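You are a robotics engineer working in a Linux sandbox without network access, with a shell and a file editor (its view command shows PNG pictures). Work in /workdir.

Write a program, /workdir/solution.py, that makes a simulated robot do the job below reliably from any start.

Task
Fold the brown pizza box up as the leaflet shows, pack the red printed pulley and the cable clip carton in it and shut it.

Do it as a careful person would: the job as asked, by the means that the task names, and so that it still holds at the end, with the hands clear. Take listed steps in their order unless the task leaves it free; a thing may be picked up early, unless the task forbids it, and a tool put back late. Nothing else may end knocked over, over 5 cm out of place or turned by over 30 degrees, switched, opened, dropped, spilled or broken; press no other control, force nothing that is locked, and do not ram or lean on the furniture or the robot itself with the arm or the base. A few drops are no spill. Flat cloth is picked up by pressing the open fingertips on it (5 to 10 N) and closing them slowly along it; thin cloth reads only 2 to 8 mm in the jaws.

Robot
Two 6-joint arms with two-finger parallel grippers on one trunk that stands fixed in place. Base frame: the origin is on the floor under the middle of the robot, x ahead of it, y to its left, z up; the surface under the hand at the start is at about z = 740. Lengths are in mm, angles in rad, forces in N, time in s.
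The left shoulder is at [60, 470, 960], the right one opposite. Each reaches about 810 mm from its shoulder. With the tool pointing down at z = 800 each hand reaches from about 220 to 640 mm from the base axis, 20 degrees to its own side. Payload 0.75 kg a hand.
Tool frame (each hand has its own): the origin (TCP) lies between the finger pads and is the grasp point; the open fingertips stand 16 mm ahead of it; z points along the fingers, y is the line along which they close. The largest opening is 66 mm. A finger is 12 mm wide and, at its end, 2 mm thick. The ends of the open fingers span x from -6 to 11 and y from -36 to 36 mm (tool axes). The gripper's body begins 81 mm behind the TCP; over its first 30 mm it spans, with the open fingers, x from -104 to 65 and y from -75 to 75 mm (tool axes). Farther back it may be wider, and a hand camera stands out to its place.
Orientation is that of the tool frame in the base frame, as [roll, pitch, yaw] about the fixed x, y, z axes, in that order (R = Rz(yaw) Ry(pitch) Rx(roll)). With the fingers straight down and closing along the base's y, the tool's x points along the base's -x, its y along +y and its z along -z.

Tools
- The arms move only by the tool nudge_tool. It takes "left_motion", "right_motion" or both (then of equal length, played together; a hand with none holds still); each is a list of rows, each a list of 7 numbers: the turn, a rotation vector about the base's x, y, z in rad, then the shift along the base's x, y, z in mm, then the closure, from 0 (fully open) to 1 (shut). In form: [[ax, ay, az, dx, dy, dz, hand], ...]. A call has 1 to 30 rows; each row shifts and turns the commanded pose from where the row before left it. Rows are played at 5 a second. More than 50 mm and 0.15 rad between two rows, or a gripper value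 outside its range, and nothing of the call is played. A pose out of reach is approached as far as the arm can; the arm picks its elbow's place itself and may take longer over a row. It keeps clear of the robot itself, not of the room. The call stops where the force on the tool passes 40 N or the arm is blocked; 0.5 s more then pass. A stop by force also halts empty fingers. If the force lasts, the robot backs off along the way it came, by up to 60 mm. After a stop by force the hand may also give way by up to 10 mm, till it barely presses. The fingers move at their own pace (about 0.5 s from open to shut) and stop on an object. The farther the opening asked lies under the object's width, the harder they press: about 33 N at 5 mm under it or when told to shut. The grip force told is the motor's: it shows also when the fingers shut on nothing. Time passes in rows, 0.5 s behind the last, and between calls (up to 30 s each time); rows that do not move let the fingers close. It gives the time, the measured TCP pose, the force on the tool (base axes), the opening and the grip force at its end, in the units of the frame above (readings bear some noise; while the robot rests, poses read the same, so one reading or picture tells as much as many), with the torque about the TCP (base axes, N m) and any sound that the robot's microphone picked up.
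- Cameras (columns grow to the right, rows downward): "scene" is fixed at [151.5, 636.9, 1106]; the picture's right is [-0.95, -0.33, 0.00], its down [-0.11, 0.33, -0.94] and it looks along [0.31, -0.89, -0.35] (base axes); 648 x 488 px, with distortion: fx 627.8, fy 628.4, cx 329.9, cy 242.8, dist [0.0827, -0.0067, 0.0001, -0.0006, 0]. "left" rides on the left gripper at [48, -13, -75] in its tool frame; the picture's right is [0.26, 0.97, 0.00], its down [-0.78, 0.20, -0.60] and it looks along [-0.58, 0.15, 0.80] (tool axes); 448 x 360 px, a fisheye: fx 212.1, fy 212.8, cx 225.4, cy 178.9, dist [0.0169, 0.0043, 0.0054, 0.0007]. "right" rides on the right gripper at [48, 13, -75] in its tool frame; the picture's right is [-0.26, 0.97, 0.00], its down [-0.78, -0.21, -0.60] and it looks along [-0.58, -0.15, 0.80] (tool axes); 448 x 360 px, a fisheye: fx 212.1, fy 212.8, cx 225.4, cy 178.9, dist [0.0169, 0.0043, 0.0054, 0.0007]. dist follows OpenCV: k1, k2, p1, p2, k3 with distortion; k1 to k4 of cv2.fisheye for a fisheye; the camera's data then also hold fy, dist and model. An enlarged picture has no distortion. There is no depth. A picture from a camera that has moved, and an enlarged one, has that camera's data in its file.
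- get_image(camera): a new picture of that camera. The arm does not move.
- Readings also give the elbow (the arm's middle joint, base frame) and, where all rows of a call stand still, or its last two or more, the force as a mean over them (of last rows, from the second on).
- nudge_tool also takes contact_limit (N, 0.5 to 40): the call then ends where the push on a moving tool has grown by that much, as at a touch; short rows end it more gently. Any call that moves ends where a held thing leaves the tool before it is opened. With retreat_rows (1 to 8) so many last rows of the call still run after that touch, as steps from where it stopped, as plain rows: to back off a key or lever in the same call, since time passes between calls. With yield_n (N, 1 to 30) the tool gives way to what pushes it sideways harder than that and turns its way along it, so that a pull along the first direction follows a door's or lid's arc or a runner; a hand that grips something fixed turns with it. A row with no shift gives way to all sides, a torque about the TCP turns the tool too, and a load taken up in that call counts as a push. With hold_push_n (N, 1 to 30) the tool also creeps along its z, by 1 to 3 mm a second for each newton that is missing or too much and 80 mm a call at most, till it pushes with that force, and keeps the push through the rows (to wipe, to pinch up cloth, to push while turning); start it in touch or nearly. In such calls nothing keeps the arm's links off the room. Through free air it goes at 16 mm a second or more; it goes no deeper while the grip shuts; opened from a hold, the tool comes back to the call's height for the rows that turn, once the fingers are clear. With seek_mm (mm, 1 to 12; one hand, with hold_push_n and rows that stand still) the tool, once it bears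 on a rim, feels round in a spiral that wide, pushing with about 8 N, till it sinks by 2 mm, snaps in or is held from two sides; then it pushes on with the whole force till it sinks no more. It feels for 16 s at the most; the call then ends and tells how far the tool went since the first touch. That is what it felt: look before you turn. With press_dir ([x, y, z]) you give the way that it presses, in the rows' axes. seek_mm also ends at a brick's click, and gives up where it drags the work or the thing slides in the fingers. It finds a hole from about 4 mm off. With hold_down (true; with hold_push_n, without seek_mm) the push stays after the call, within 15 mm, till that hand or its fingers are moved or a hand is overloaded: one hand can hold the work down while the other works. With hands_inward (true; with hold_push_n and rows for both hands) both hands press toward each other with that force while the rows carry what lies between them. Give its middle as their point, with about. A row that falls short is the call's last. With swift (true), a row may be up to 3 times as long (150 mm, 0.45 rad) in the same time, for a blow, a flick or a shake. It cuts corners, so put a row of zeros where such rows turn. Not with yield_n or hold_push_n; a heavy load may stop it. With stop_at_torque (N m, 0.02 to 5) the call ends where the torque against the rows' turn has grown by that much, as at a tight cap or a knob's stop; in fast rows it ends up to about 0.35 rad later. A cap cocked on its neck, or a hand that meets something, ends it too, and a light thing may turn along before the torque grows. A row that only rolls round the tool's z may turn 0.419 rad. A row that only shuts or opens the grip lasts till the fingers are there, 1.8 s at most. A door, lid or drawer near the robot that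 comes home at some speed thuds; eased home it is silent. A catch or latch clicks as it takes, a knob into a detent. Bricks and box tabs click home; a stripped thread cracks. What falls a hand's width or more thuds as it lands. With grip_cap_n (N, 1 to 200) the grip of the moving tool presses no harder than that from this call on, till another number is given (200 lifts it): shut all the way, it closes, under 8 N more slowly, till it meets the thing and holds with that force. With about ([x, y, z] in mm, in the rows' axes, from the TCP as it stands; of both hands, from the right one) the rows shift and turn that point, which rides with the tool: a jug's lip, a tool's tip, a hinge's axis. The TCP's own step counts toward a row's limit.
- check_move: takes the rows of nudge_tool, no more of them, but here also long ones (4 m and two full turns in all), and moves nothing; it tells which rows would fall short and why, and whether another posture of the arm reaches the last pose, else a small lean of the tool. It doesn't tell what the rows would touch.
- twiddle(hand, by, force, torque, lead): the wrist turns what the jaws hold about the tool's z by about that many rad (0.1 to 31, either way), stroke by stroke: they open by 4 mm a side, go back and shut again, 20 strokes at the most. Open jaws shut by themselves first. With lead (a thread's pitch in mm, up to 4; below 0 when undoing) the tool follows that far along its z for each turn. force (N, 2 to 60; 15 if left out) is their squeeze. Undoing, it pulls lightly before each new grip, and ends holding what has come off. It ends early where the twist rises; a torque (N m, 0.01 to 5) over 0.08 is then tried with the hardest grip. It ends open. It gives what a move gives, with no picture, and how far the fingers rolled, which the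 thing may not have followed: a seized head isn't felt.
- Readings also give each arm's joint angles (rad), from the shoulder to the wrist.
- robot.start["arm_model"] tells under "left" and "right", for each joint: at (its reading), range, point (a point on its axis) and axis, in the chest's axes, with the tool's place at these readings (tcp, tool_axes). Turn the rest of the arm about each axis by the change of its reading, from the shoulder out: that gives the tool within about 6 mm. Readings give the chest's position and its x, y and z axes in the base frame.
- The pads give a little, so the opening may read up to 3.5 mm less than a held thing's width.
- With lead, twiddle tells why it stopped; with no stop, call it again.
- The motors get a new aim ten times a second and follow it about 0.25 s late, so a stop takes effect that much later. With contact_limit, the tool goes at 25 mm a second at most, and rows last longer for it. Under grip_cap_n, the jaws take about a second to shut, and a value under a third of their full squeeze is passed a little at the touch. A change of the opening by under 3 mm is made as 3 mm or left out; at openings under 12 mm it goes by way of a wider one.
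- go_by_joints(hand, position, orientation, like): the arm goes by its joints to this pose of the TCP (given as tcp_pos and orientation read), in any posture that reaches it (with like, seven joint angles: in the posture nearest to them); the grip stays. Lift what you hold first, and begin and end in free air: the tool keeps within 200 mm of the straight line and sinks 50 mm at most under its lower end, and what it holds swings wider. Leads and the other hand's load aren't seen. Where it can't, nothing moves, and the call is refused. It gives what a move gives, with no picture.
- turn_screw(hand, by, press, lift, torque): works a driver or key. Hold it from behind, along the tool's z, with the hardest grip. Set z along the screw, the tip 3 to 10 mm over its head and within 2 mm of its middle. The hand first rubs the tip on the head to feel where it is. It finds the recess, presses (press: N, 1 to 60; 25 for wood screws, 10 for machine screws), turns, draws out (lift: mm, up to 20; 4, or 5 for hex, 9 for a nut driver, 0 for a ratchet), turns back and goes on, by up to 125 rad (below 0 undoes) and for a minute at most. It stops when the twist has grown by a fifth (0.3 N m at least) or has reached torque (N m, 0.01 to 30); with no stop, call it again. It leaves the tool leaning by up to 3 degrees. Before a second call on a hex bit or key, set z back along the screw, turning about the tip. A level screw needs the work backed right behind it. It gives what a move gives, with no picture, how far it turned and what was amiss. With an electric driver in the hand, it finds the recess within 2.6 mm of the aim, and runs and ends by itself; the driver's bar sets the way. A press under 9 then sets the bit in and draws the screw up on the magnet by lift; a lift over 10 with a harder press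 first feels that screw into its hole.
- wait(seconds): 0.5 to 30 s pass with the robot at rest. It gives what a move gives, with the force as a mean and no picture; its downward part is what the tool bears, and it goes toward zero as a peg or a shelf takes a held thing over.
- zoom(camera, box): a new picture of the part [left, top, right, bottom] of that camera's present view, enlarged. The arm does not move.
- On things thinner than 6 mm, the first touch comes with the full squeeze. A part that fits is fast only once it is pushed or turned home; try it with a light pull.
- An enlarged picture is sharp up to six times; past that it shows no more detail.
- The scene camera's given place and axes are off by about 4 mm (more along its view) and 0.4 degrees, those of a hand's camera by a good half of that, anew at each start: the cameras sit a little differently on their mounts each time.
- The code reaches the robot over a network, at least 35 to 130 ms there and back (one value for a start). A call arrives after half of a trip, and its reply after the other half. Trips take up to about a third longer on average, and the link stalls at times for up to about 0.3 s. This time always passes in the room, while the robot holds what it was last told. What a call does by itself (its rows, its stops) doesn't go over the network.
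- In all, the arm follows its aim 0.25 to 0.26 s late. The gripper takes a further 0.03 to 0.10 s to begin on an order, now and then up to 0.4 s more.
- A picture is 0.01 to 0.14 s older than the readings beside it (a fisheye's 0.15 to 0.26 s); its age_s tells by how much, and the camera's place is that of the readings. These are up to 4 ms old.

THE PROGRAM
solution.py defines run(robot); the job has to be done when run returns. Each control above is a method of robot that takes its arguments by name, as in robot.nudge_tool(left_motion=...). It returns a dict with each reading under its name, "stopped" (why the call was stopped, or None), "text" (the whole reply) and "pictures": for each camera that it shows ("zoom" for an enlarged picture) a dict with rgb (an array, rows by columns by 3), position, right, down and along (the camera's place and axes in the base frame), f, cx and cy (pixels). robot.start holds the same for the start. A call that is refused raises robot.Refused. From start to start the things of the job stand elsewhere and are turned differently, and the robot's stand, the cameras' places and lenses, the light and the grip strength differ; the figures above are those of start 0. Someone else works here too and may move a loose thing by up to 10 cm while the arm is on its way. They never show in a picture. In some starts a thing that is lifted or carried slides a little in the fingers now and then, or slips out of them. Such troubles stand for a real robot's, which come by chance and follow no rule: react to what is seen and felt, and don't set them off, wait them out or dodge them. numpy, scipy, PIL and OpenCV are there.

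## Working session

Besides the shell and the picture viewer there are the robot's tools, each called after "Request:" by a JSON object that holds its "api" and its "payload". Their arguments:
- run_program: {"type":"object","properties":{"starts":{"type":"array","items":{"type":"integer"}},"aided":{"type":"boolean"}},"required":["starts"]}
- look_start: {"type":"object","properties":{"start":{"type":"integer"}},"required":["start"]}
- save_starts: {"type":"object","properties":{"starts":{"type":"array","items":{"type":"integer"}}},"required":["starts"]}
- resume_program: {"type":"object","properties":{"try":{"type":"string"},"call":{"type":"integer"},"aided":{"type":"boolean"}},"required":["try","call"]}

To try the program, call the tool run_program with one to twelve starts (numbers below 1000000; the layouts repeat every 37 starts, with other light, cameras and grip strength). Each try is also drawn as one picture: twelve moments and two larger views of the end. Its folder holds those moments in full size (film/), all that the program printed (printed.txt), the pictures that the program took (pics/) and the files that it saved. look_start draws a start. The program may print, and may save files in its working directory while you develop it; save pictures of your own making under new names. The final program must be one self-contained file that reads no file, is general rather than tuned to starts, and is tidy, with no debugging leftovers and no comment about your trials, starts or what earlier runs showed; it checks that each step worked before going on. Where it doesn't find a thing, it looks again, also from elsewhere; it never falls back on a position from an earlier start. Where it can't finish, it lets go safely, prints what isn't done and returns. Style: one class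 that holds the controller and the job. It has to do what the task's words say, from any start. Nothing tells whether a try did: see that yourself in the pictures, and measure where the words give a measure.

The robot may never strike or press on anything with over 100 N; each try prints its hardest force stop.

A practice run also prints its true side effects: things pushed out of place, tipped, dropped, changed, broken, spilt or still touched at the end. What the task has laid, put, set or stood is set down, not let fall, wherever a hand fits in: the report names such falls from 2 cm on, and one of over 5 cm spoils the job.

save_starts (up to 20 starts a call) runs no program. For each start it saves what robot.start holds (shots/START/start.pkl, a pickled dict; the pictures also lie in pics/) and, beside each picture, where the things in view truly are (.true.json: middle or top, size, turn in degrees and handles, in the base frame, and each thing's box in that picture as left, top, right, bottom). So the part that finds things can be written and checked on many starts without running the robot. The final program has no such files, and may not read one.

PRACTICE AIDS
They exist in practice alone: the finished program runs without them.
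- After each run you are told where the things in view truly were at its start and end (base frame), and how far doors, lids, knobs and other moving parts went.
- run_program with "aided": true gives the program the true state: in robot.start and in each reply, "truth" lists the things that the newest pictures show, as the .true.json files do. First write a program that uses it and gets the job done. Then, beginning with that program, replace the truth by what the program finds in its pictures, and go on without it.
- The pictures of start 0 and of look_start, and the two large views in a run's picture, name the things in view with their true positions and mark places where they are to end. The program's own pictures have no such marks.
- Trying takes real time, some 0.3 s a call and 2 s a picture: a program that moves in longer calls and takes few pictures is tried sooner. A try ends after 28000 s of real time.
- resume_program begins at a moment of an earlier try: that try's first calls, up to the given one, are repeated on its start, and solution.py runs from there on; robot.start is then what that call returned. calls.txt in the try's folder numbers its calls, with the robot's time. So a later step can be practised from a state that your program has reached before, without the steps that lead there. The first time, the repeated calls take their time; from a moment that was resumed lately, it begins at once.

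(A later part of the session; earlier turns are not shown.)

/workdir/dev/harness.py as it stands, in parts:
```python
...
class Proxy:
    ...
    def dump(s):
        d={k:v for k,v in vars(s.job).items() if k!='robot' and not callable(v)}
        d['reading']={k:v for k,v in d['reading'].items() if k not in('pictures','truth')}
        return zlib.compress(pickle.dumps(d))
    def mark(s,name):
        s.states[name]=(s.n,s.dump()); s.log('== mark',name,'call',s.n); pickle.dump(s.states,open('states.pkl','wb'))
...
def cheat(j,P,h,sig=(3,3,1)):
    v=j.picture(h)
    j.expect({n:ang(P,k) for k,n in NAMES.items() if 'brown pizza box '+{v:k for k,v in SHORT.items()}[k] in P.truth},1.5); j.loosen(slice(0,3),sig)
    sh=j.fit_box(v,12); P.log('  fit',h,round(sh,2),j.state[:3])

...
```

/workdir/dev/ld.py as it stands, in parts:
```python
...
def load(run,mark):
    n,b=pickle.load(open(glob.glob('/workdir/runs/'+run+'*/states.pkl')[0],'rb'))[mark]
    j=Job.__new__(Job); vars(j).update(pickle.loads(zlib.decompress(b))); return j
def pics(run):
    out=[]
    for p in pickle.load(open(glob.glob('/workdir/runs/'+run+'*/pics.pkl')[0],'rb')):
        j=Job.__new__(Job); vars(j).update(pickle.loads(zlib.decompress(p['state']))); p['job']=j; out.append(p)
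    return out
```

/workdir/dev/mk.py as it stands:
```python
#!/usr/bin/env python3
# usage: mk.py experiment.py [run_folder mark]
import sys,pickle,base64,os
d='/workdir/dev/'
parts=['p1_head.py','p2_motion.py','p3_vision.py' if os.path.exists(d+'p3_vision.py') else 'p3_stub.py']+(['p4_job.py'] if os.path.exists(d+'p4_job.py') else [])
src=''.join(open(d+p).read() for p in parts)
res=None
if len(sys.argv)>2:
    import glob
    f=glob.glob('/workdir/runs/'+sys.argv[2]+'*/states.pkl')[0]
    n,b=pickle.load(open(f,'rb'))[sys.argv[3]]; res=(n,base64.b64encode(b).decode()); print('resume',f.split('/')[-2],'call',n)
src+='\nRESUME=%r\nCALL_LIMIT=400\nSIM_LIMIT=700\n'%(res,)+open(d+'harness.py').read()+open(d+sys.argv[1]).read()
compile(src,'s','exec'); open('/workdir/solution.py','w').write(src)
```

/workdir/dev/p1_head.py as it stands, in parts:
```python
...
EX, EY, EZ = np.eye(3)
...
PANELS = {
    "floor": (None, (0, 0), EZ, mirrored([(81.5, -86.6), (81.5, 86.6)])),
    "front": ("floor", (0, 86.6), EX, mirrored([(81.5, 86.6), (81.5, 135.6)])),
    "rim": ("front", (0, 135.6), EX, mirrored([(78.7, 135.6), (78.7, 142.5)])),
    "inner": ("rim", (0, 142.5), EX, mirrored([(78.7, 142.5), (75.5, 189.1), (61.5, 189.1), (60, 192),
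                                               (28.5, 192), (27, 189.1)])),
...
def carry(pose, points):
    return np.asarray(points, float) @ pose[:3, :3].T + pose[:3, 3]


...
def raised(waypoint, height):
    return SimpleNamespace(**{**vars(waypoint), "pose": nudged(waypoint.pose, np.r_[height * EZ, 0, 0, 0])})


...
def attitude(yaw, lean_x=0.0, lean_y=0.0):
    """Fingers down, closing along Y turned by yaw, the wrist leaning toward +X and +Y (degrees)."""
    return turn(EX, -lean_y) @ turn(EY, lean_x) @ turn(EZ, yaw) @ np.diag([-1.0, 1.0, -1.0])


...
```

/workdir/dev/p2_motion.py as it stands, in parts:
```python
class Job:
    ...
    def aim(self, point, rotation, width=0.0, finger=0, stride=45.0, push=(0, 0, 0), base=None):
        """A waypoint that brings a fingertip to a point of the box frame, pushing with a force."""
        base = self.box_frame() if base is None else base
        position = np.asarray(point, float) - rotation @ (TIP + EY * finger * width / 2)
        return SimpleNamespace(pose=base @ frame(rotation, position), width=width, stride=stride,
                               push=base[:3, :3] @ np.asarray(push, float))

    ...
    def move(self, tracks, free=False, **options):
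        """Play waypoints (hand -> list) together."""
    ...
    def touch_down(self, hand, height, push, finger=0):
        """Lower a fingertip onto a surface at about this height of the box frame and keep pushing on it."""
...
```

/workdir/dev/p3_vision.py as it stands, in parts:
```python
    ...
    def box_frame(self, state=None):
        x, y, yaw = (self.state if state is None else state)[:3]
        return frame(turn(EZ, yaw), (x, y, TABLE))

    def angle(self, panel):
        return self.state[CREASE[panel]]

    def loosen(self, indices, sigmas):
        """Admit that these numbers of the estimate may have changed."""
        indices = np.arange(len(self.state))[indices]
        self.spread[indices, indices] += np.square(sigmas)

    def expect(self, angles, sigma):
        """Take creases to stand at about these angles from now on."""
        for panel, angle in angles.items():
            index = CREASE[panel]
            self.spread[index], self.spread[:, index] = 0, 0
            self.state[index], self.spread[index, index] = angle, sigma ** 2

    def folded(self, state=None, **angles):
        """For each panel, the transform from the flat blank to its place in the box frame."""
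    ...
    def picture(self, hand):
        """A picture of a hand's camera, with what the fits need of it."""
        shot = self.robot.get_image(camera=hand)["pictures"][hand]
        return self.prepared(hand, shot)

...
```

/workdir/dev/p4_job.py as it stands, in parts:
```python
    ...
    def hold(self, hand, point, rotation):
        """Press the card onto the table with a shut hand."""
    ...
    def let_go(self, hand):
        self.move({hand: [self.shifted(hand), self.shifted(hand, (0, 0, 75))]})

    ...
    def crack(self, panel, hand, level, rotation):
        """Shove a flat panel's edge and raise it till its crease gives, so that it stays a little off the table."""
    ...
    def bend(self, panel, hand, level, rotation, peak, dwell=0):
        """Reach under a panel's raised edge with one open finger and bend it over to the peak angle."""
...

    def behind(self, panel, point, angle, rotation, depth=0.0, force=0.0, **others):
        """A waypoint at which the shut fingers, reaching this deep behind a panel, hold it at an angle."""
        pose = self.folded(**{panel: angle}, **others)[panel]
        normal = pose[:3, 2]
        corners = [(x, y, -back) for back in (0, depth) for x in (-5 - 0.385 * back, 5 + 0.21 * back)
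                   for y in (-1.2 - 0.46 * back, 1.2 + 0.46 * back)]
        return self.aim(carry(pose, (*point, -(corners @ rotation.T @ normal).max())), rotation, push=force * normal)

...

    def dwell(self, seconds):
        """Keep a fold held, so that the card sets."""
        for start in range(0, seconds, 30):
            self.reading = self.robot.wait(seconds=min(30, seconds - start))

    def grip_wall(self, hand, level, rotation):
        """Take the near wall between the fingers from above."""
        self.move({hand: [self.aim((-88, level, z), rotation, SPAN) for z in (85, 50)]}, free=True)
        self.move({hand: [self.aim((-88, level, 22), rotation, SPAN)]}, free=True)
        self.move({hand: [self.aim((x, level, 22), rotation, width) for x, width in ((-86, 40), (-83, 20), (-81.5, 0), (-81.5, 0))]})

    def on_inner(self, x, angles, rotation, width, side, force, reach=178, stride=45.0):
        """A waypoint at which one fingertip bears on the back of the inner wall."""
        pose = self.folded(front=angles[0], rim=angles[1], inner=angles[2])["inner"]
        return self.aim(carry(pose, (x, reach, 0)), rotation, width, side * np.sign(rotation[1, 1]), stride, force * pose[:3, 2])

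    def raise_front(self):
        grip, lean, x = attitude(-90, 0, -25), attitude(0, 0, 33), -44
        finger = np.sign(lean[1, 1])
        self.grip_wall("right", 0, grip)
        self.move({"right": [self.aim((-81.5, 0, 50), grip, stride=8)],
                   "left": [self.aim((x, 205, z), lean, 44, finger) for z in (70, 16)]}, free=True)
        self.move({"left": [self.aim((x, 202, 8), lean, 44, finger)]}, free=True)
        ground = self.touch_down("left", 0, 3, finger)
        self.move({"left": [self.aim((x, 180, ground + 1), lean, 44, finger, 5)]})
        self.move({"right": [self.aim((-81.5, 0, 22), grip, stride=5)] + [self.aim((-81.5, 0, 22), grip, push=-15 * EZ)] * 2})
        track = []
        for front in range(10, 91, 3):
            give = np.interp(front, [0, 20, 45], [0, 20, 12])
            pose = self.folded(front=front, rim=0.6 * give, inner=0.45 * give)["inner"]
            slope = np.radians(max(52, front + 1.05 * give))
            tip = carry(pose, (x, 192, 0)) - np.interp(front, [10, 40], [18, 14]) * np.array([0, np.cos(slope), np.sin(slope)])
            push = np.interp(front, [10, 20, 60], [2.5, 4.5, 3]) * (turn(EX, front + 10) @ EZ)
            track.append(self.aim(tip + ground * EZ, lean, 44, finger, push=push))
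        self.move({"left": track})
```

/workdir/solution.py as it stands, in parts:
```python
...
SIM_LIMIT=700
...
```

```bash
cd /workdir/dev
python3 - <<'EOF'
s=open('p4_job.py').read()
a=s.index("    def behind("); b=s.index("    def dwell(")
s=s[:a]+'''    def behind(self, panel, point, angle, rotation, depth, force=0.0, width=0.0, finger=0, **others):
        """A waypoint at which a finger (0: both, shut), reaching this deep behind a panel, holds it at an angle."""
        pose = self.folded(**{panel: angle}, **others)[panel]
        normal = pose[:3, 2]
        corners = [(x, side * y, -back) for back in (0, depth) for x in (-5 - 0.385 * back, 5 + 0.21 * back)
                   for y in (0.083 * back, 1.2 + 0.46 * back) for side in ([finger] if finger else (-1, 1))]
        standoff = (corners @ rotation.T @ normal).max()
        return self.aim(carry(pose, (*point, -standoff)), rotation, width, finger, push=force * normal)

    def sweep_ear(self, ear, hand, rotation, peak):
        """Push a standing ear inward about its crease, low down so that its wall stays upright."""
        point = np.sign(PANELS[ear][3][0]) * (93, 128)
        finger = np.sign(rotation[0, 1] * point[0])

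        def at(angle, force=0.0, width=30):
            return self.behind(ear, point, angle, rotation, 30, force, width, finger)

        start = at(self.angle(ear) - 26, width=48)
        self.move({hand: [raised(start, 60), raised(start, 12)]}, free=True)
        self.move({hand: [at(angle, 1) for angle in np.linspace(self.angle(ear) - 10, peak, 14)]})
        self.dwell(4)
        self.move({hand: [at(peak - 30), at(peak - 60), raised(at(peak - 65), 60)]})
        self.expect({ear: 0.56 * peak}, 8)

'''+s[b:]
s=s.replace('''        self.grip_wall("right", 0, grip)
''','')
open('p4_job.py','w').write(s)
EOF
cat > e19.py <<'EOF'
CALL_LIMIT=200; SIM_LIMIT=460
def experiment(j,P):
    j.let_go('right')
    j.move({'right':[j.aim((0,-120,110),attitude(-90,0,-25),66)]},free=True)
    j.hold('left',(0,10),attitude(-90,0,30))
    cheat(j,P,'right')
    for ear in ('near back ear','far back ear'):
        j.sweep_ear(ear,'right',attitude(-90,0,-25),135)
    j.let_go('left')
    j.move({'left':[j.aim((0,130,130),attitude(-90,0,20),66)],'right':[j.aim((-40,-20,110),attitude(-90,0,-25),66)]},free=True)
    cheat(j,P,'right')
    G=attitude(-90,0,-25)
    j.grip_wall('right',0,G)
    j.move({'right':[j.aim((-81.5,0,22),G,push=-15*EZ)]*2})
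    j.expect({'near wall':90},2)
    cheat(j,P,'left')
    for ear in ('near front ear','far front ear'):
        j.sweep_ear(ear,'left',attitude(-90,0,27),135)
    j.move({'left':[j.aim((0,130,130),attitude(0,0,25),66)]},free=True)
    cheat(j,P,'left')
    P.mark('ears4')
EOF
./mk.py e19.py 039_start10 walls
```

```text
resume 039_start10 call 75
```

Request:
{"api": "resume_program", "payload": {"try": "039_start10", "call": 75, "aided": true}}

```text
start 10: the program ran to its end; ended at 235 s after 34 calls; force stops 0; side effects: order box right side is still touched; picture: runs/040_start10/film.png
truly, at the start (base frame, mm): brown pizza box middle [323.0, -103.0, 741.0], turned 148.0 degrees; red printed pulley middle [548.0, 37.0, 748.0], turned 163.0 degrees; brown pizza box inside top [322.0, -105.0, 743.0], turned 148.0 degrees; cable clip carton middle [538.0, -215.0, 748.0], turned -80.0 degrees; brown pizza box right front ear middle [292.0, 48.0, 741.0], turned to -0.0 degrees (shut 90.0, open 0.0); brown pizza box inner wall middle [411.0, 38.0, 741.0], turned to -0.0 degrees (shut 90.0, open 0.0); brown pizza box wall top middle [396.0, 15.0, 741.0], turned to -0.0 degrees (shut 90.0, open 0.0); brown pizza box front wall middle [381.0, -9.0, 741.0], turned to -0.0 degrees (shut 90.0, open 0.0); brown pizza box left back ear middle [354.0, -253.0, 741.0], turned to 0.0 degrees (shut 90.0, open 0.0); brown pizza box left side middle [413.0, -159.0, 741.0], turned to -0.0 degrees (shut 90.0, open 0.0); brown pizza box back wall middle [264.0, -198.0, 741.0], turned to -0.0 degrees (shut 90.0, open 0.0); brown pizza box right side middle [233.0, -47.0, 741.0], turned to 0.0 degrees (shut 90.0, open 0.0); brown pizza box left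 front ear middle [472.0, -64.0, 741.0], turned to -0.0 degrees (shut 90.0, open 0.0); brown pizza box left lid wing middle [288.0, -341.0, 741.0], turned to 0.0 degrees (shut 90.0, open 0.0); brown pizza box lid middle [208.0, -288.0, 741.0], turned to -0.0 degrees (shut 90.0, open 0.0); red scrap tray middle [455.0, 295.0, 754.0], turned -90.0 degrees
truly, at the end (base frame, mm): brown pizza box middle [390.0, 59.0, 741.0], turned 170.0 degrees; red printed pulley middle [548.0, 37.0, 748.0], turned 163.0 degrees; brown pizza box inside top [390.0, 57.0, 743.0], turned 170.0 degrees; cable clip carton middle [538.0, -215.0, 748.0], turned -80.0 degrees; brown pizza box right side middle [310.0, 73.0, 766.0], turned to 90.0 degrees (shut 90.0, open 0.0); brown pizza box right back ear middle [321.0, -20.0, 766.0], turned to 77.9 degrees (shut 90.0, open 0.0); brown pizza box right front ear middle [353.0, 155.0, 766.0], turned to 79.8 degrees (shut 90.0, open 0.0); brown pizza box left front ear middle [463.0, 135.0, 773.0], turned to 82.0 degrees (shut 90.0, open 0.0); brown pizza box back wall middle [371.0, -51.0, 742.0], turned to 0.2 degrees (shut 90.0, open 0.0); brown pizza box wall top middle [413.0, 196.0, 742.0], turned to 0.5 degrees (shut 90.0, open 0.0); brown pizza box front wall middle [409.0, 169.0, 742.0], turned to 0.1 degrees (shut 90.0, open 0.0); brown pizza box inner wall middle [418.0, 223.0, 742.0], turned to -0.0 degrees (shut 90.0, open 0.0); brown pizza box left back ear middle [436.0, -38.0, 772.0], turned to 79.3 degrees (shut 90.0, open 0.0); brown pizza box left side middle [476.0, 44.0, 765.0], turned to 75.6 degrees (shut 90.0, open 0.0); red scrap tray middle [455.0, 295.0, 754.0], turned -90.0 degrees; brown pizza box right lid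 wing middle [258.0, -142.0, 742.0], turned to 0.3 degrees (shut 90.0, open 0.0)
truly, parts that move: brown pizza box right front ear turns from 90 (shut) to 0 (open) degrees: -0 at the start, -16.7 to 138.7 on the way, 79.8 at the end; brown pizza box inner wall turns from 90 (shut) to 0 (open) degrees: -0 at the start, -0 to -0 on the way, -0 at the end; brown pizza box wall top turns from 90 (shut) to 0 (open) degrees: -0 at the start, -0 to 0.5 on the way, 0.5 at the end; brown pizza box front wall turns from 90 (shut) to 0 (open) degrees: -0 at the start, -0 to 0.1 on the way, 0.1 at the end; brown pizza box left back ear turns from 90 (shut) to 0 (open) degrees: 0 at the start, -3 to 138.2 on the way, 79.3 at the end; brown pizza box left side turns from 90 (shut) to 0 (open) degrees: -0 at the start, -0 to 135.9 on the way, 75.6 at the end; brown pizza box back wall turns from 90 (shut) to 0 (open) degrees: -0 at the start, -0 to 0.2 on the way, 0.2 at the end; brown pizza box right side turns from 90 (shut) to 0 (open) degrees: 0 at the start, 0 to 142.1 on the way, 90 at the end
```

```bash
cd /workdir; W=220 ./lk 040 'pic|!!|mark|Trouble|E=1[0-9][0-9]' | sed 's/nBE=0.[0-9]//; s/WT=0.[0-9]//; s/box\[\([0-9]* [0-9]*\) 74.\]/b[\1]/'
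```

```text
040_start10
#83 pic right b[386 58] -9 nS=84.6 fS=80.8 nFE=-3.7 fFE=-1.0 nBE=-3.6 fBE=-1.0
#85 185s R tip[-32.7 -58 14.5] lag[-2.6 -0.4 -1.2] F[-2.1 -5.2 1.9] w30 b[386 58] -9 nS=81.6 fS=80.8 nFE=-3.7 fFE=-1.0 nBE=135.4 fBE=-1.0
#86 190s L tip[-0.1 9.2 5.9] lag[0.6 -0.1 -0.3] F[1.6 -0.4 22] w0 R tip[-32.6 -57.4 15.1] lag[-2.5 0.3 -0.6] F[-2 -3.8 2.1] w30 b[386 58] -9 nS=81.5 fS=80.8 nFE=-3.7 fFE=-1.0 nBE=135.8 fBE=-1.0
#89 196s R tip[34.9 -54 20.1] lag[2.3 2.2 1.7] F[-3 -5.2 1.6] w30 b[386 58] -9 nS=81.2 fS=76.8 nFE=-3.7 fFE=-1.0 nBE=78.0 fBE=137.5
#90 201s L tip[-0.1 9.2 5.9] lag[0.6 -0.1 -0.3] F[1 -0.8 23.1] w0 R tip[35.1 -53.1 19.9] lag[2.6 3 1.4] F[-2.9 -3.5 0.7] w30 b[386 58] -9 nS=81.2 fS=76.8 nFE=-3.7 fFE=-1.0 nBE=78.0 fBE=138.2
#94 pic right b[386 58] -9 nS=81.2 fS=74.9 nFE=-3.7 fFE=-1.0 nBE=78.0 fBE=79.3
#99 pic left b[389 58] -10 nS=89.9 fS=74.9 nFE=-3.7 fFE=-1.0 nBE=78.0 fBE=79.3
#101 215s L tip[-27 58.1 12.4] lag[-1.5 -2.8 0.1] F[-3.4 2 2.3] w30 b[390 58] -10 nS=90.1 fS=74.9 nFE=138.5 fFE=-1.0 nBE=78.0 fBE=79.3
#102 220s L tip[-26.4 57.5 12.5] lag[-0.9 -3.4 0.2] F[-2.8 1.9 2] w30 R tip[-77.5 0.6 22.3] lag[5.5 0.9 0.3] F[-1.9 -6.8 20.9] w2 b[390 58] -10 nS=90.1 fS=74.9 nFE=138.7 fFE=-1.0 nBE=78.0 fBE=79.3
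#105 226s L tip[36.6 53.9 23.5] lag[1.9 -2.1 1.9] F[-4 3.5 2.1] w30 b[390 59] -10 nS=90.0 fS=76.7 nFE=79.8 fFE=142.2 nBE=78.0 fBE=79.3 
#106 231s L tip[37.3 53.3 23.4] lag[2.5 -2.7 1.8] F[-3.8 2.5 1.1] w30 R tip[-77.6 1.2 22.4] lag[5.4 1.4 0.3] F[-1.3 -4.4 20.4] w2 b[390 59] -10 nS=90.0 fS=75.9 nFE=79.8 fFE=142.4 nBE=78.0 fBE=79.3 
#109 pic left b[390 59] -10 nS=90.0 fS=75.6 nFE=79.8 fFE=82.0 nBE=77.9 fBE=79.3 
== mark ears4 call 109
07:42:59
```

```bash
cd /workdir/dev; python3 - <<'EOF'
s=open('p4_job.py').read()
s=s.replace('''    def raise_front(self):
        grip, lean, x = attitude(-90, 0, -25), attitude(0, 0, 33), -44
        finger = np.sign(lean[1, 1])
        self.move({"right": [self.aim((-81.5, 0, 50), grip, stride=8)],
                   "left": [self.aim((x, 205, z), lean, 44, finger) for z in (70, 16)]}, free=True)
''','''    def raise_front(self, place):
        grip, lean, x = attitude(-90, 0, -25), attitude(0, 0, 33), -44
        finger = np.sign(lean[1, 1])
        self.move({"right": [self.aim((-81.5, 0, 50), grip, stride=8),
                             self.aim((-81.5, 0, 50), grip, stride=12, base=self.box_frame(place))]})
        self.state[:3] = place
        self.move({"right": [self.aim((-81.5, 0, 50), grip)],
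                   "left": [self.aim((x, 205, z), lean, 44, finger) for z in (90, 16)]}, free=True)
''')
open('p4_job.py','w').write(s)
EOF
cat > e20.py <<'EOF'
CALL_LIMIT=200; SIM_LIMIT=460
def experiment(j,P):
    hand='left'
    j.raise_front((395,0,-9))
    cheat(j,P,'left')
    P.mark('front')
    R=attitude(0,0,33)
    for wt,iw,f in ((25,10,7),(40,10,6),(55,8,5),(70,8,4),(85,8,3)):
        j.move({hand:[j.on_inner(-44,(90,wt,iw),R,24,1,f,stride=4)]})
    j.dwell(3)
    P.mark('rim')
    j.move({hand:[j.on_inner(-44,a,R,24,1,0) for a in ((90,70,0),(80,50,0),(60,40,0),(45,35,0))]+[j.aim((-44,150,110),R,24,1)]})
    j.move({hand:[j.aim((0,150,110),attitude(0,0,20),60,-1)]},free=True)
    cheat(j,P,'left')
    P.mark('rimrest')
    fw,wt=j.angle('front'),j.angle('rim')
    j.move({hand:[j.on_inner(0,(fw-8,wt-5,0),attitude(0,0,20),60,-1,0,176)]},free=True)
    for s in (0.3,0.6,0.8,1):
        j.move({hand:[j.on_inner(0,(fw+(90-fw)*s,wt+(88-wt)*s,5*s),attitude(0,0,20-17*s),60,-1,4*s,176,stride=6)]})
    P.mark('flat')
    R=attitude(0,0,0)
    for iw,f in ((15,7),(25,8),(40,6),(55,5),(70,5),(82,5)):
        y=carry(j.folded(front=90,rim=92,inner=iw)['inner'],(0,176,0))[1]
        j.move({hand:[j.on_inner(0,(90,92,iw),R,min(60,91-y),-1,f,176,stride=4)]})
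    j.move({hand:[j.aim((0,83.2,18),R,0)]*3})
    P.mark('pinched')
EOF
./mk.py e20.py 040_start10 ears4
```

```text
resume 040_start10 call 109
```

Request:
{"api": "resume_program", "payload": {"try": "040_start10", "call": 109, "aided": true}}

```text
start 10: the program ran to its end; ended at 280 s after 30 calls; force stops 0; side effects: order box front is still touched; order box inner is still touched; order box right side is still touched; picture: runs/041_start10/film.png
truly, at the start (base frame, mm): brown pizza box middle [323.0, -103.0, 741.0], turned 148.0 degrees; red printed pulley middle [548.0, 37.0, 748.0], turned 163.0 degrees; brown pizza box inside top [322.0, -105.0, 743.0], turned 148.0 degrees; cable clip carton middle [538.0, -215.0, 748.0], turned -80.0 degrees; brown pizza box right front ear middle [292.0, 48.0, 741.0], turned to -0.0 degrees (shut 90.0, open 0.0); brown pizza box inner wall middle [411.0, 38.0, 741.0], turned to -0.0 degrees (shut 90.0, open 0.0); brown pizza box wall top middle [396.0, 15.0, 741.0], turned to -0.0 degrees (shut 90.0, open 0.0); brown pizza box front wall middle [381.0, -9.0, 741.0], turned to -0.0 degrees (shut 90.0, open 0.0); brown pizza box left back ear middle [354.0, -253.0, 741.0], turned to 0.0 degrees (shut 90.0, open 0.0); brown pizza box left side middle [413.0, -159.0, 741.0], turned to -0.0 degrees (shut 90.0, open 0.0); brown pizza box back wall middle [264.0, -198.0, 741.0], turned to -0.0 degrees (shut 90.0, open 0.0); brown pizza box right side middle [233.0, -47.0, 741.0], turned to 0.0 degrees (shut 90.0, open 0.0); brown pizza box left front ear middle [472.0, -64.0, 741.0], turned to -0.0 degrees (shut 90.0, open 0.0); brown pizza box left lid wing middle [288.0, -341.0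, 741.0], turned to 0.0 degrees (shut 90.0, open 0.0); brown pizza box lid middle [208.0, -288.0, 741.0], turned to -0.0 degrees (shut 90.0, open 0.0); red scrap tray middle [455.0, 295.0, 754.0], turned -90.0 degrees
truly, at the end (base frame, mm): brown pizza box middle [388.0, 3.0, 742.0], turned 171.0 degrees; red printed pulley middle [548.0, 37.0, 748.0], turned 163.0 degrees; brown pizza box inside top [388.0, 1.0, 743.0], turned 171.0 degrees; cable clip carton middle [538.0, -215.0, 748.0], turned -80.0 degrees; brown pizza box inner wall middle [401.0, 82.0, 769.0], turned to 109.0 degrees (shut 90.0, open 0.0); brown pizza box front wall middle [402.0, 88.0, 766.0], turned to 89.9 degrees (shut 90.0, open 0.0); brown pizza box right side middle [307.0, 16.0, 766.0], turned to 89.4 degrees (shut 90.0, open 0.0); brown pizza box wall top middle [401.0, 85.0, 792.0], turned to 71.2 degrees (shut 90.0, open 0.0); brown pizza box left front ear middle [453.0, 77.0, 767.0], turned to 89.6 degrees (shut 90.0, open 0.0); brown pizza box right front ear middle [349.0, 93.0, 766.0], turned to 89.6 degrees (shut 90.0, open 0.0); brown pizza box right back ear middle [320.0, -76.0, 766.0], turned to 77.9 degrees (shut 90.0, open 0.0); brown pizza box left side middle [469.0, -10.0, 766.0], turned to 88.4 degrees (shut 90.0, open 0.0); brown pizza box back wall middle [370.0, -107.0, 742.0], turned to 0.1 degrees (shut 90.0, open 0.0); brown pizza box left back ear middle [428.0, -93.0, 767.0], turned to 79.1 degrees (shut 90.0, open 0.0); brown pizza box right lid wing middle [258.0, -200.0, 742.0], turned to 0.3 degrees (shut 90.0, open 0.0); red scrap tray middle [455.0, 295.0, 754.0], turned -90.0 degrees
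truly, parts that move: brown pizza box right front ear turns from 90 (shut) to 0 (open) degrees: -0 at the start, -3.7 to 138.7 on the way, 89.6 at the end; brown pizza box inner wall turns from 90 (shut) to 0 (open) degrees: -0 at the start, -0 to 109 on the way, 109 at the end; brown pizza box wall top turns from 90 (shut) to 0 (open) degrees: -0 at the start, -0 to 97.6 on the way, 71.2 at the end; brown pizza box front wall turns from 90 (shut) to 0 (open) degrees: -0 at the start, -1.2 to 90.6 on the way, 89.9 at the end; brown pizza box left back ear turns from 90 (shut) to 0 (open) degrees: 0 at the start, -1 to 138.2 on the way, 79.1 at the end; brown pizza box left side turns from 90 (shut) to 0 (open) degrees: -0 at the start, -0 to 90.3 on the way, 88.4 at the end; brown pizza box back wall turns from 90 (shut) to 0 (open) degrees: -0 at the start, -0 to 0.3 on the way, 0.1 at the end; brown pizza box right side turns from 90 (shut) to 0 (open) degrees: 0 at the start, 0 to 90.1 on the way, 89.4 at the end
```

```bash
cd /workdir; W=260 ./lk 041 . | sed 's/[nf]BE=[0-9.]*//g; s/WT=0.[0-9]//; s/box\[\([0-9]* [0-9]*\) 74.\]/b[\1]/'
```

```text
041_start10
#110 238s R tip[-67.7 -55.5 47.3] lag[5 -0.7 -2.6] F[2.2 5.3 -3.4] w2 box[390 1 757] -10 t7 nS=82.4 fS=75.6 nFE=79.8 fFE=81.9   
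#111 239s L tip[-44.7 188 31.4] lag[-0.9 1.4 3.5] F[1.1 0.1 2.9] w44 R tip[-76.2 -1.1 47.4] lag[5.1 -1 -2.5] F[3.5 6.4 -3.7] w2 box[389 1 757] -10 t7 nS=82.3 fS=75.6 nFE=79.8 fFE=81.9   
#112 240s L tip[-45.1 183.4 19.6] lag[-1.2 -0.2 -0.4] F[-1.7 1.3 1.7] w44 box[389 1 757] -10 t7 nS=82.3 fS=75.6 nFE=79.8 fFE=81.9   
#113 241s L tip[-43.9 183.5 13.1] lag[0 -0 1.1] F[-6.7 4.3 12.8] w44 box[389 1 757] -10 t7 nS=82.2 fS=75.6 nFE=79.8 fFE=81.9   FW=-1.1
#114 242s L tip[-43.9 183.4 13.2] lag[0 -0.1 0.1] F[-6.3 2.5 7.1] w44 box[389 0 757] -10 t7 nS=82.2 fS=75.6 nFE=79.7 fFE=81.9   FW=-1.1
#115 244s L tip[-43.4 160.6 14.2] lag[0.5 -1 -0.1] F[-2.1 1.5 2.7] w44 box[389 0 757] -10 t7 nS=82.1 fS=75.6 nFE=79.7 fFE=81.9   FW=-1.2
#116 246s R tip[-77.9 -1.8 22.3] lag[3.5 -1.7 0.4] F[0.3 -1.8 18] w2 b[388 0] -10 nS=89.6 fS=75.6 nFE=79.7 fFE=81.9   FW=6.0 WT=3.0 IW=2.5
#117 252s L tip[-46.2 59.6 104.5] lag[-2.1 -4.4 -1.1] F[-3.5 4.1 0.6] w44 b[388 0] -10 nS=89.4 fS=75.6 nFE=89.6 fFE=90.4   FW=89.8 WT=7.2 IW=6.3
#118 pic left b[388 0] -10 nS=89.4 fS=75.6 nFE=89.6 fFE=90.5   FW=89.9 WT=7.2 IW=6.3
 fit left 0.9 [393.3 -2.9 -9.3]
== mark front call 118
#119 254s L tip[-45.6 47.4 92] lag[-1.8 -6.8 -0.9] F[-1.8 4.1 4.9] w24 b[388 0] -10 nS=89.4 fS=76.9 nFE=90.6 fFE=96.4   FW=90.6 WT=31.8 IW=13.9
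#120 255s L tip[-45.4 40.2 83.9] lag[-1.5 -5.5 -2] F[-0.9 4.2 4.5] w24 b[388 0] -10 nS=89.4 fS=78.5 nFE=90.5 fFE=99.9   FW=90.6 WT=45.7 IW=13.9
#121 257s L tip[-45.3 35.9 74.8] lag[-1.2 -4 -3.2] F[-3 3.8 4.9] w24 b[388 0] -10 nS=89.4 fS=81.6 nFE=90.1 fFE=102.5   FW=90.5 WT=58.7 IW=13.8
#122 258s L tip[-44.7 32.6 65.7] lag[-0.7 -3 -2.1] F[-2.2 2.1 5.2] w24 b[388 0] -10 nS=89.4 fS=85.6 nFE=90.1 fFE=103.3   FW=90.6 WT=72.2 IW=13.1
#123 259s L tip[-44.4 32.4 54.6] lag[-0.4 -1.7 -2.2] F[-3.8 3.4 5.1] w24 b[388 0] -10 nS=89.5 fS=89.9 nFE=90.1 fFE=99.4   FW=90.5 WT=87.1 IW=12.7
#124 263s L tip[-44.2 32.3 54.2] lag[-0.2 -1.9 -2.6] F[-2.8 2.2 5.1] w24 R tip[-76.8 1.3 22.2] lag[3.3 -1.4 0.2] F[0.8 -0.1 18.4] w2 b[388 0] -10 nS=89.5 fS=90.3 nFE=90.1 fFE=99.3   FW=90.5 WT=88.9 IW=11.1
== mark rim call 124
#125 264s L tip[-40.4 138.7 117] lag[3.6 -1.2 0.5] F[3.4 -2.3 -2.1] w24 b[388 0] -10 nS=89.5 fS=81.3 nFE=86.9 fFE=82.0   FW=51.5 WT=49.0 IW=1.5
#126 265s L tip[2.6 178.6 99.9] lag[2.5 0.4 0.2] F[-4 1 0.1] w60 b[388 0] -10 nS=89.5 fS=81.3 nFE=86.9 fFE=82.0   FW=51.5 WT=49.0 IW=1.5
#127 pic left b[388 0] -10 nS=89.5 fS=81.3 nFE=86.9 fFE=82.0   FW=51.5 WT=49.0 IW=1.5
 fit left 0.96 [394 -0.9 -9.6]
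== mark rimrest call 127
#128 266s L tip[-1.8 150.9 66.4] lag[-1.8 -2.6 1.4] F[-3.8 1.8 0.8] w60 b[388 0] -10 nS=89.5 fS=81.3 nFE=86.9 fFE=82.0   FW=51.5 WT=49.0 IW=1.5
#129 268s L tip[0.2 115.9 67.9] lag[0.2 0.2 -3.2] F[-4 4 0.9] w60 b[388 0] -10 nS=89.5 fS=80.1 nFE=88.2 fFE=84.7   FW=69.3 WT=55.5 IW=1.5
#130 270s L tip[0.2 93.9 61.8] lag[0.1 -1.2 -3.3] F[-3.8 4.1 4.3] w60 b[388 0] -10 nS=89.5 fS=80.8 nFE=89.2 fFE=95.7   FW=83.8 WT=67.4 IW=4.0
#131 271s L tip[-0 84.8 53.3] lag[-0.1 0.6 -4.3] F[-4.6 4.6 4.4] w60 b[388 0] -10 nS=89.5 fS=86.9 nFE=90.0 fFE=105.3   FW=90.5 WT=79.4 IW=6.7
#132 272s L tip[1.5 79.7 42.9] lag[1.5 3.5 -5.6] F[-5.3 4.4 5.7] w60 b[388 0] -10 nS=89.8 fS=90.2 nFE=90.0 fFE=93.7   FW=90.5 WT=95.7 IW=11.6
== mark flat call 132
#133 273s L tip[1.6 75.6 33.8] lag[1.6 6.4 -7.7] F[-5.5 2.8 6] w44 b[388 1] -10 nS=90.0 fS=90.1 nFE=89.5 fFE=89.5   FW=87.9 WT=97.1 IW=31.7
#134 274s L tip[1.3 77.9 26.2] lag[1.2 7.6 -9.9] F[2.2 -2.9 5.1] w42 b[388 1] -10 nS=90.0 fS=90.1 nFE=89.5 fFE=89.5   FW=88.3 WT=97.4 IW=45.5
#135 275s L tip[1.3 80 21.9] lag[1.3 7.3 -6.8] F[-0.1 -3.3 4.5] w38 b[388 1] -10 nS=90.0 fS=90.1 nFE=89.5 fFE=89.5   FW=88.6 WT=97.6 IW=54.7
#136 276s L tip[1.8 79.4 17] lag[1.7 3.6 -5.7] F[1.2 -5.4 6.5] w31 b[388 1] -10 nS=90.0 fS=90.1 nFE=89.5 fFE=89.5   FW=88.8 WT=97.3 IW=61.6
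#137 277s L tip[1.1 77.3 15.6] lag[0.9 -2.2 -3] F[5.1 -10.1 4.9] w24 b[388 2] -9 nS=89.9 fS=90.1 nFE=89.5 fFE=89.5   FW=88.7 WT=96.5 IW=62.7
#138 279s L tip[0.1 79.6 16.5] lag[-0.1 -3.2 -0.3] F[3.1 -9 1.5] w19 b[388 3] -9 nS=89.5 fS=89.1 nFE=89.5 fFE=89.5   FW=88.7 WT=83.8 IW=81.4
#139 280s L tip[0.8 83.7 17.8] lag[0.6 0.5 -0.2] F[1.1 -0.4 -3.2] w8 b[388 3] -9 nS=89.4 fS=88.4 nFE=89.6 fFE=89.6   FW=89.9 WT=71.2 IW=109.0
== mark pinched call 139
07:47:15
```

```bash
cd /workdir/dev
cat > e21.py <<'EOF'
CALL_LIMIT=200; SIM_LIMIT=460
def experiment(j,P):
    hand='left'; R=attitude(0,0,0)
    j.move({hand:[j.aim((0,83.2,18),R,0)]*3},grip_cap_n=8)
    j.move({hand:[j.aim((0,83.2,12),R,0,stride=2,push=(0,0,-6))]})
    j.move({hand:[j.aim((0,83.2,9),R,0,stride=2,push=(0,0,-10))]})
    j.dwell(6)
    P.mark('pressed')
    j.move({hand:[j.aim((0,83.2,12),R,14)]*2},grip_cap_n=200)
    j.move({hand:[j.aim((0,83.2,12),R,30)]*2})
    j.move({hand:[j.aim((0,83.2,70),R,30)]})
    j.picture('left')
EOF
./mk.py e21.py 041_start10 pinched
```

```text
resume 041_start10 call 139
```

Request:
{"api": "resume_program", "payload": {"try": "041_start10", "call": 139, "aided": true}}

```text
start 10: the program ran to its end; ended at 294 s after 8 calls; force stops 0; side effects: order box right side is still touched; picture: runs/042_start10/film.png
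truly, at the start (base frame, mm): brown pizza box middle [323.0, -103.0, 741.0], turned 148.0 degrees; red printed pulley middle [548.0, 37.0, 748.0], turned 163.0 degrees; brown pizza box inside top [322.0, -105.0, 743.0], turned 148.0 degrees; cable clip carton middle [538.0, -215.0, 748.0], turned -80.0 degrees; brown pizza box right front ear middle [292.0, 48.0, 741.0], turned to -0.0 degrees (shut 90.0, open 0.0); brown pizza box inner wall middle [411.0, 38.0, 741.0], turned to -0.0 degrees (shut 90.0, open 0.0); brown pizza box wall top middle [396.0, 15.0, 741.0], turned to -0.0 degrees (shut 90.0, open 0.0); brown pizza box front wall middle [381.0, -9.0, 741.0], turned to -0.0 degrees (shut 90.0, open 0.0); brown pizza box left back ear middle [354.0, -253.0, 741.0], turned to 0.0 degrees (shut 90.0, open 0.0); brown pizza box left side middle [413.0, -159.0, 741.0], turned to -0.0 degrees (shut 90.0, open 0.0); brown pizza box back wall middle [264.0, -198.0, 741.0], turned to -0.0 degrees (shut 90.0, open 0.0); brown pizza box right side middle [233.0, -47.0, 741.0], turned to 0.0 degrees (shut 90.0, open 0.0); brown pizza box left front ear middle [472.0, -64.0, 741.0], turned to -0.0 degrees (shut 90.0, open 0.0); brown pizza box left lid wing middle [288.0, -341.0, 741.0], turned to 0.0 degrees (shut 90.0, open 0.0); brown pizza box lid middle [208.0, -288.0, 741.0], turned to -0.0 degrees (shut 90.0, open 0.0); red scrap tray middle [455.0, 295.0, 754.0], turned -90.0 degrees
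truly, at the end (base frame, mm): brown pizza box middle [388.0, 3.0, 741.0], turned 171.0 degrees; red printed pulley middle [548.0, 37.0, 748.0], turned 163.0 degrees; brown pizza box inside top [388.0, 1.0, 743.0], turned 171.0 degrees; cable clip carton middle [538.0, -215.0, 748.0], turned -80.0 degrees; brown pizza box right side middle [307.0, 16.0, 766.0], turned to 89.2 degrees (shut 90.0, open 0.0); brown pizza box wall top middle [401.0, 85.0, 791.0], turned to 82.5 degrees (shut 90.0, open 0.0); brown pizza box inner wall middle [401.0, 82.0, 767.0], turned to 96.6 degrees (shut 90.0, open 0.0); brown pizza box front wall middle [402.0, 89.0, 766.0], turned to 89.5 degrees (shut 90.0, open 0.0); brown pizza box left front ear middle [453.0, 77.0, 767.0], turned to 89.6 degrees (shut 90.0, open 0.0); brown pizza box right front ear middle [349.0, 94.0, 766.0], turned to 89.6 degrees (shut 90.0, open 0.0); brown pizza box right back ear middle [319.0, -76.0, 766.0], turned to 77.8 degrees (shut 90.0, open 0.0); brown pizza box left side middle [469.0, -10.0, 766.0], turned to 88.9 degrees (shut 90.0, open 0.0); brown pizza box back wall middle [370.0, -107.0, 741.0], turned to 0.1 degrees (shut 90.0, open 0.0); brown pizza box left back ear middle [428.0, -93.0, 766.0], turned to 79.1 degrees (shut 90.0, open 0.0); brown pizza box right lid wing middle [258.0, -199.0, 742.0], turned to 0.3 degrees (shut 90.0, open 0.0); brown pizza box lid middle [353.0, -212.0, 742.0], turned to -0.1 degrees (shut 90.0, open 0.0)
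truly, parts that move: brown pizza box right front ear turns from 90 (shut) to 0 (open) degrees: -0 at the start, -0 to 90.6 on the way, 89.6 at the end; brown pizza box inner wall turns from 90 (shut) to 0 (open) degrees: -0 at the start, -0 to 109 on the way, 96.6 at the end; brown pizza box wall top turns from 90 (shut) to 0 (open) degrees: -0 at the start, -0 to 97.6 on the way, 82.5 at the end; brown pizza box front wall turns from 90 (shut) to 0 (open) degrees: -0 at the start, -1.2 to 90.6 on the way, 89.5 at the end; brown pizza box left back ear turns from 90 (shut) to 0 (open) degrees: 0 at the start, 0 to 79.3 on the way, 79.1 at the end; brown pizza box left side turns from 90 (shut) to 0 (open) degrees: -0 at the start, -0 to 90.3 on the way, 88.9 at the end; brown pizza box back wall turns from 90 (shut) to 0 (open) degrees: -0 at the start, -0 to 0.3 on the way, 0.1 at the end; brown pizza box right side turns from 90 (shut) to 0 (open) degrees: 0 at the start, 0 to 90 on the way, 89.2 at the end
```

```bash
cd /workdir; W=300 ./lk 042 . | sed 's/[nf]BE=[0-9.]*//g; s/WT=0.[0-9]//; s/box\[\([0-9]* [0-9]*\) 74.\]/b[\1]/'
```

```text
042_start10
#140 282s L tip[0.7 83.8 17.9] lag[0.5 0.6 -0.1] F[-0.1 -0.4 -3] w8 b[388 3] -9 nS=89.4 fS=88.4 nFE=89.6 fFE=89.6   FW=89.9 WT=71.2 IW=109.0
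#141 283s L tip[1 83.6 17.5] lag[0.8 0.4 5.5] F[-4.8 4 22.2] w8 b[388 3] -9 nS=89.4 fS=88.4 nFE=89.6 fFE=89.6   FW=90.0 WT=72.1 IW=108.1
#142 284s L tip[0.4 84.3 4.7] lag[0.3 1.2 -4.3] F[0.2 -2.2 16.8] w9 b[388 3] -9 nS=89.2 fS=88.9 nFE=89.6 fFE=89.6   FW=89.6 WT=82.8 IW=97.7 !! heard: click, click
#143 291s L tip[0.4 84.2 4.7] lag[0.3 1.1 -4.3] F[-1.7 0.9 15.9] w9 R tip[-77.6 0 21.9] lag[2.9 -0.2 -0.1] F[1 -0.4 17.4] w2 b[388 3] -9 nS=89.2 fS=88.9 nFE=89.6 fFE=89.6   FW=89.6 WT=82.8 IW=97.7
== mark pressed call 143
#144 292s L tip[-0.5 86.2 5] lag[-0.5 2.9 -7] F[0.8 -0.7 -3.1] w14 b[388 3] -9 nS=89.2 fS=88.9 nFE=89.6 fFE=89.6   FW=89.6 WT=82.8 IW=97.6
#145 293s L tip[-1.3 87.2 5.4] lag[-1.3 3.8 -6.6] F[0.2 0.1 -1.6] w30 b[388 3] -9 nS=89.2 fS=88.9 nFE=89.6 fFE=89.6   FW=89.5 WT=82.5 IW=96.6
#146 294s L tip[2 84.9 62.4] lag[2 1.6 -7.6] F[-0.5 -0.4 -2.8] w30 b[388 3] -9 nS=89.2 fS=88.9 nFE=89.6 fFE=89.6   FW=89.5 WT=82.5 IW=96.6
#147 pic left b[388 3] -9 nS=89.2 fS=88.9 nFE=89.6 fFE=89.6   FW=89.5 WT=82.5 IW=96.6
07:50:00
```

```bash
cd /workdir/dev
cat >> p4_job.py <<'EOF'

    def slide_box(self, place):
        """Take the box by its front wall and slide it to x, y and yaw."""
        grip = attitude(0, 0, 0)
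        self.move({"left": [self.aim((0, 83, z), grip, 40) for z in (100, 62)]}, free=True)
        self.move({"left": [self.aim((0, 83, 24), grip, 40)] + [self.aim((0, 83, 24), grip)] * 2})
        there = self.box_frame(place)
        self.move({"left": [self.aim((0, 83, 27), grip), self.aim((0, 83, 27), grip, stride=20, base=there),
                            self.aim((0, 83, 23), grip, base=there)]})
        self.state[:3] = place
        self.loosen(slice(0, 3), [5, 5, 3])
        self.move({"left": [self.aim((0, 83, 23), grip, 30)] * 2 + [self.aim((0, 83, 75), grip, 30)]})
EOF
cat > e22.py <<'EOF'
CALL_LIMIT=200; SIM_LIMIT=460
def experiment(j,P):
    j.expect({'front':90,'rim':85,'inner':95,'near wall':89,'far wall':89,'near front ear':90,'far front ear':90},2)
    G=attitude(-90,0,-25)
    j.move({'right':[j.aim((-81.5,0,22),G),j.aim((-81.5,0,22),G,30),j.aim((-81.5,0,22),G,30),j.aim((-81.5,0,90),G,30),j.aim((0,-150,130),G,66)]})
    j.move({'left':[j.aim((0,83,62),attitude(-90,0,0))]},free=True)
    j.touch_down('left',52,14); j.dwell(5); j.let_go('left')
    j.slide_box((380,150,0))
    j.move({'left':[j.aim((0,40,140),attitude(-90,0,25),66)],'right':[j.aim((0,-260,130),attitude(-90,0,-20),66)]},free=True)
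    cheat(j,P,'left'); cheat(j,P,'right')
    P.mark('moved')
    B=attitude(-90,0,30)
    for name,sg,R in (('far wing',1,attitude(-95,5,-28)),('near wing',-1,attitude(-85,-5,-22))):
        j.hold('left',(-15*sg,-215),B)
        j.crack(name,'right',-222,R)
        cheat(j,P,'right')
        j.bend(name,'right',-222,R,165,8)
        if sg>0: j.let_go('left')
    P.mark('wings')
    R=attitude(-5,-20,-5)
    j.move({'right':[j.aim((0,-320,110),attitude(-45,-10,-15),66)]},free=True)
    j.crack('flap','right',15,R)
    cheat(j,P,'right')
    j.bend('flap','right',15,R,112)
    j.let_go('left')
    cheat(j,P,'right')
    P.mark('flap')
EOF
python3 - <<'EOF'
import pickle
d=pickle.load(open('/workdir/runs/042_start10/pics.pkl','rb'))[-1]
s=pickle.load(open('/workdir/runs/042_start10/states.pkl','rb')); s['locked']=(d['n'],d['state']); pickle.dump(s,open('/workdir/runs/042_start10/states.pkl','wb'))
EOF
./mk.py e22.py 042_start10 locked
```

```text
resume 042_start10 call 147
```

Request:
{"api": "resume_program", "payload": {"try": "042_start10", "call": 147, "aided": true}}

```text
start 10: the program ran to its end; ended at 341 s after 27 calls; force stops 1, the hardest at 40 N; side effects: order box lid is still touched; picture: runs/043_start10/film.png
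truly, at the start (base frame, mm): brown pizza box middle [323.0, -103.0, 741.0], turned 148.0 degrees; red printed pulley middle [548.0, 37.0, 748.0], turned 163.0 degrees; brown pizza box inside top [322.0, -105.0, 743.0], turned 148.0 degrees; cable clip carton middle [538.0, -215.0, 748.0], turned -80.0 degrees; brown pizza box right front ear middle [292.0, 48.0, 741.0], turned to -0.0 degrees (shut 90.0, open 0.0); brown pizza box inner wall middle [411.0, 38.0, 741.0], turned to -0.0 degrees (shut 90.0, open 0.0); brown pizza box wall top middle [396.0, 15.0, 741.0], turned to -0.0 degrees (shut 90.0, open 0.0); brown pizza box front wall middle [381.0, -9.0, 741.0], turned to -0.0 degrees (shut 90.0, open 0.0); brown pizza box left back ear middle [354.0, -253.0, 741.0], turned to 0.0 degrees (shut 90.0, open 0.0); brown pizza box left side middle [413.0, -159.0, 741.0], turned to -0.0 degrees (shut 90.0, open 0.0); brown pizza box back wall middle [264.0, -198.0, 741.0], turned to -0.0 degrees (shut 90.0, open 0.0); brown pizza box right side middle [233.0, -47.0, 741.0], turned to 0.0 degrees (shut 90.0, open 0.0); brown pizza box left front ear middle [472.0, -64.0, 741.0], turned to -0.0 degrees (shut 90.0, open 0.0); brown pizza box left lid wing middle [288.0, -341.0, 741.0], turned to 0.0 degrees (shut 90.0, open 0.0); brown pizza box lid middle [208.0, -288.0, 741.0], turned to -0.0 degrees (shut 90.0, open 0.0); red scrap tray middle [455.0, 295.0, 754.0], turned -90.0 degrees
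truly, at the end (base frame, mm): brown pizza box middle [374.0, 150.0, 742.0], turned 179.0 degrees; red printed pulley middle [548.0, 37.0, 748.0], turned 163.0 degrees; brown pizza box inside top [374.0, 148.0, 743.0], turned 179.0 degrees; cable clip carton middle [538.0, -215.0, 748.0], turned -80.0 degrees; brown pizza box lid middle [371.0, -68.0, 741.0], turned to 0.0 degrees (shut 90.0, open 0.0); brown pizza box left lid wing middle [467.0, -72.0, 743.0], turned to 5.0 degrees (shut 90.0, open 0.0); brown pizza box right lid wing middle [275.0, -70.0, 742.0], turned to 0.3 degrees (shut 90.0, open 0.0); brown pizza box back wall middle [373.0, 38.0, 741.0], turned to -0.0 degrees (shut 90.0, open 0.0); brown pizza box lid flap middle [370.0, -169.0, 742.0], turned to 0.1 degrees (shut 90.0, open 0.0); brown pizza box left back ear middle [428.0, 61.0, 766.0], turned to 79.0 degrees (shut 90.0, open 0.0); brown pizza box right back ear middle [318.0, 61.0, 766.0], turned to 77.7 degrees (shut 90.0, open 0.0); brown pizza box left side middle [456.0, 149.0, 766.0], turned to 88.9 degrees (shut 90.0, open 0.0); brown pizza box right side middle [292.0, 151.0, 766.0], turned to 89.2 degrees (shut 90.0, open 0.0); brown pizza box inner wall middle [375.0, 229.0, 767.0], turned to 96.0 degrees (shut 90.0, open 0.0); brown pizza box wall top middle [375.0, 233.0, 791.0], turned to 83.1 degrees (shut 90.0, open 0.0); brown pizza box front wall middle [375.0, 237.0, 766.0], turned to 89.5 degrees (shut 90.0, open 0.0)
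truly, parts that move: brown pizza box right front ear turns from 90 (shut) to 0 (open) degrees: -0 at the start, -0 to 90 on the way, 89.6 at the end; brown pizza box inner wall turns from 90 (shut) to 0 (open) degrees: -0 at the start, -0 to 109 on the way, 96 at the end; brown pizza box wall top turns from 90 (shut) to 0 (open) degrees: -0 at the start, -0 to 83.7 on the way, 83.1 at the end; brown pizza box front wall turns from 90 (shut) to 0 (open) degrees: -0 at the start, -0 to 90.5 on the way, 89.5 at the end; brown pizza box left back ear turns from 90 (shut) to 0 (open) degrees: 0 at the start, 0 to 79.1 on the way, 79 at the end; brown pizza box left side turns from 90 (shut) to 0 (open) degrees: -0 at the start, -0 to 88.9 on the way, 88.9 at the end; brown pizza box back wall turns from 90 (shut) to 0 (open) degrees: -0 at the start, -0.2 to 0.1 on the way, -0 at the end; brown pizza box right side turns from 90 (shut) to 0 (open) degrees: 0 at the start, 0 to 89.4 on the way, 89.2 at the end
EXC Trouble('stopped in row 2 (right hand): the force on the tool passed its limit at 40 N (the readings are from after the stop) (hand on the other arm); the commanded pose is now the measured one')
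```

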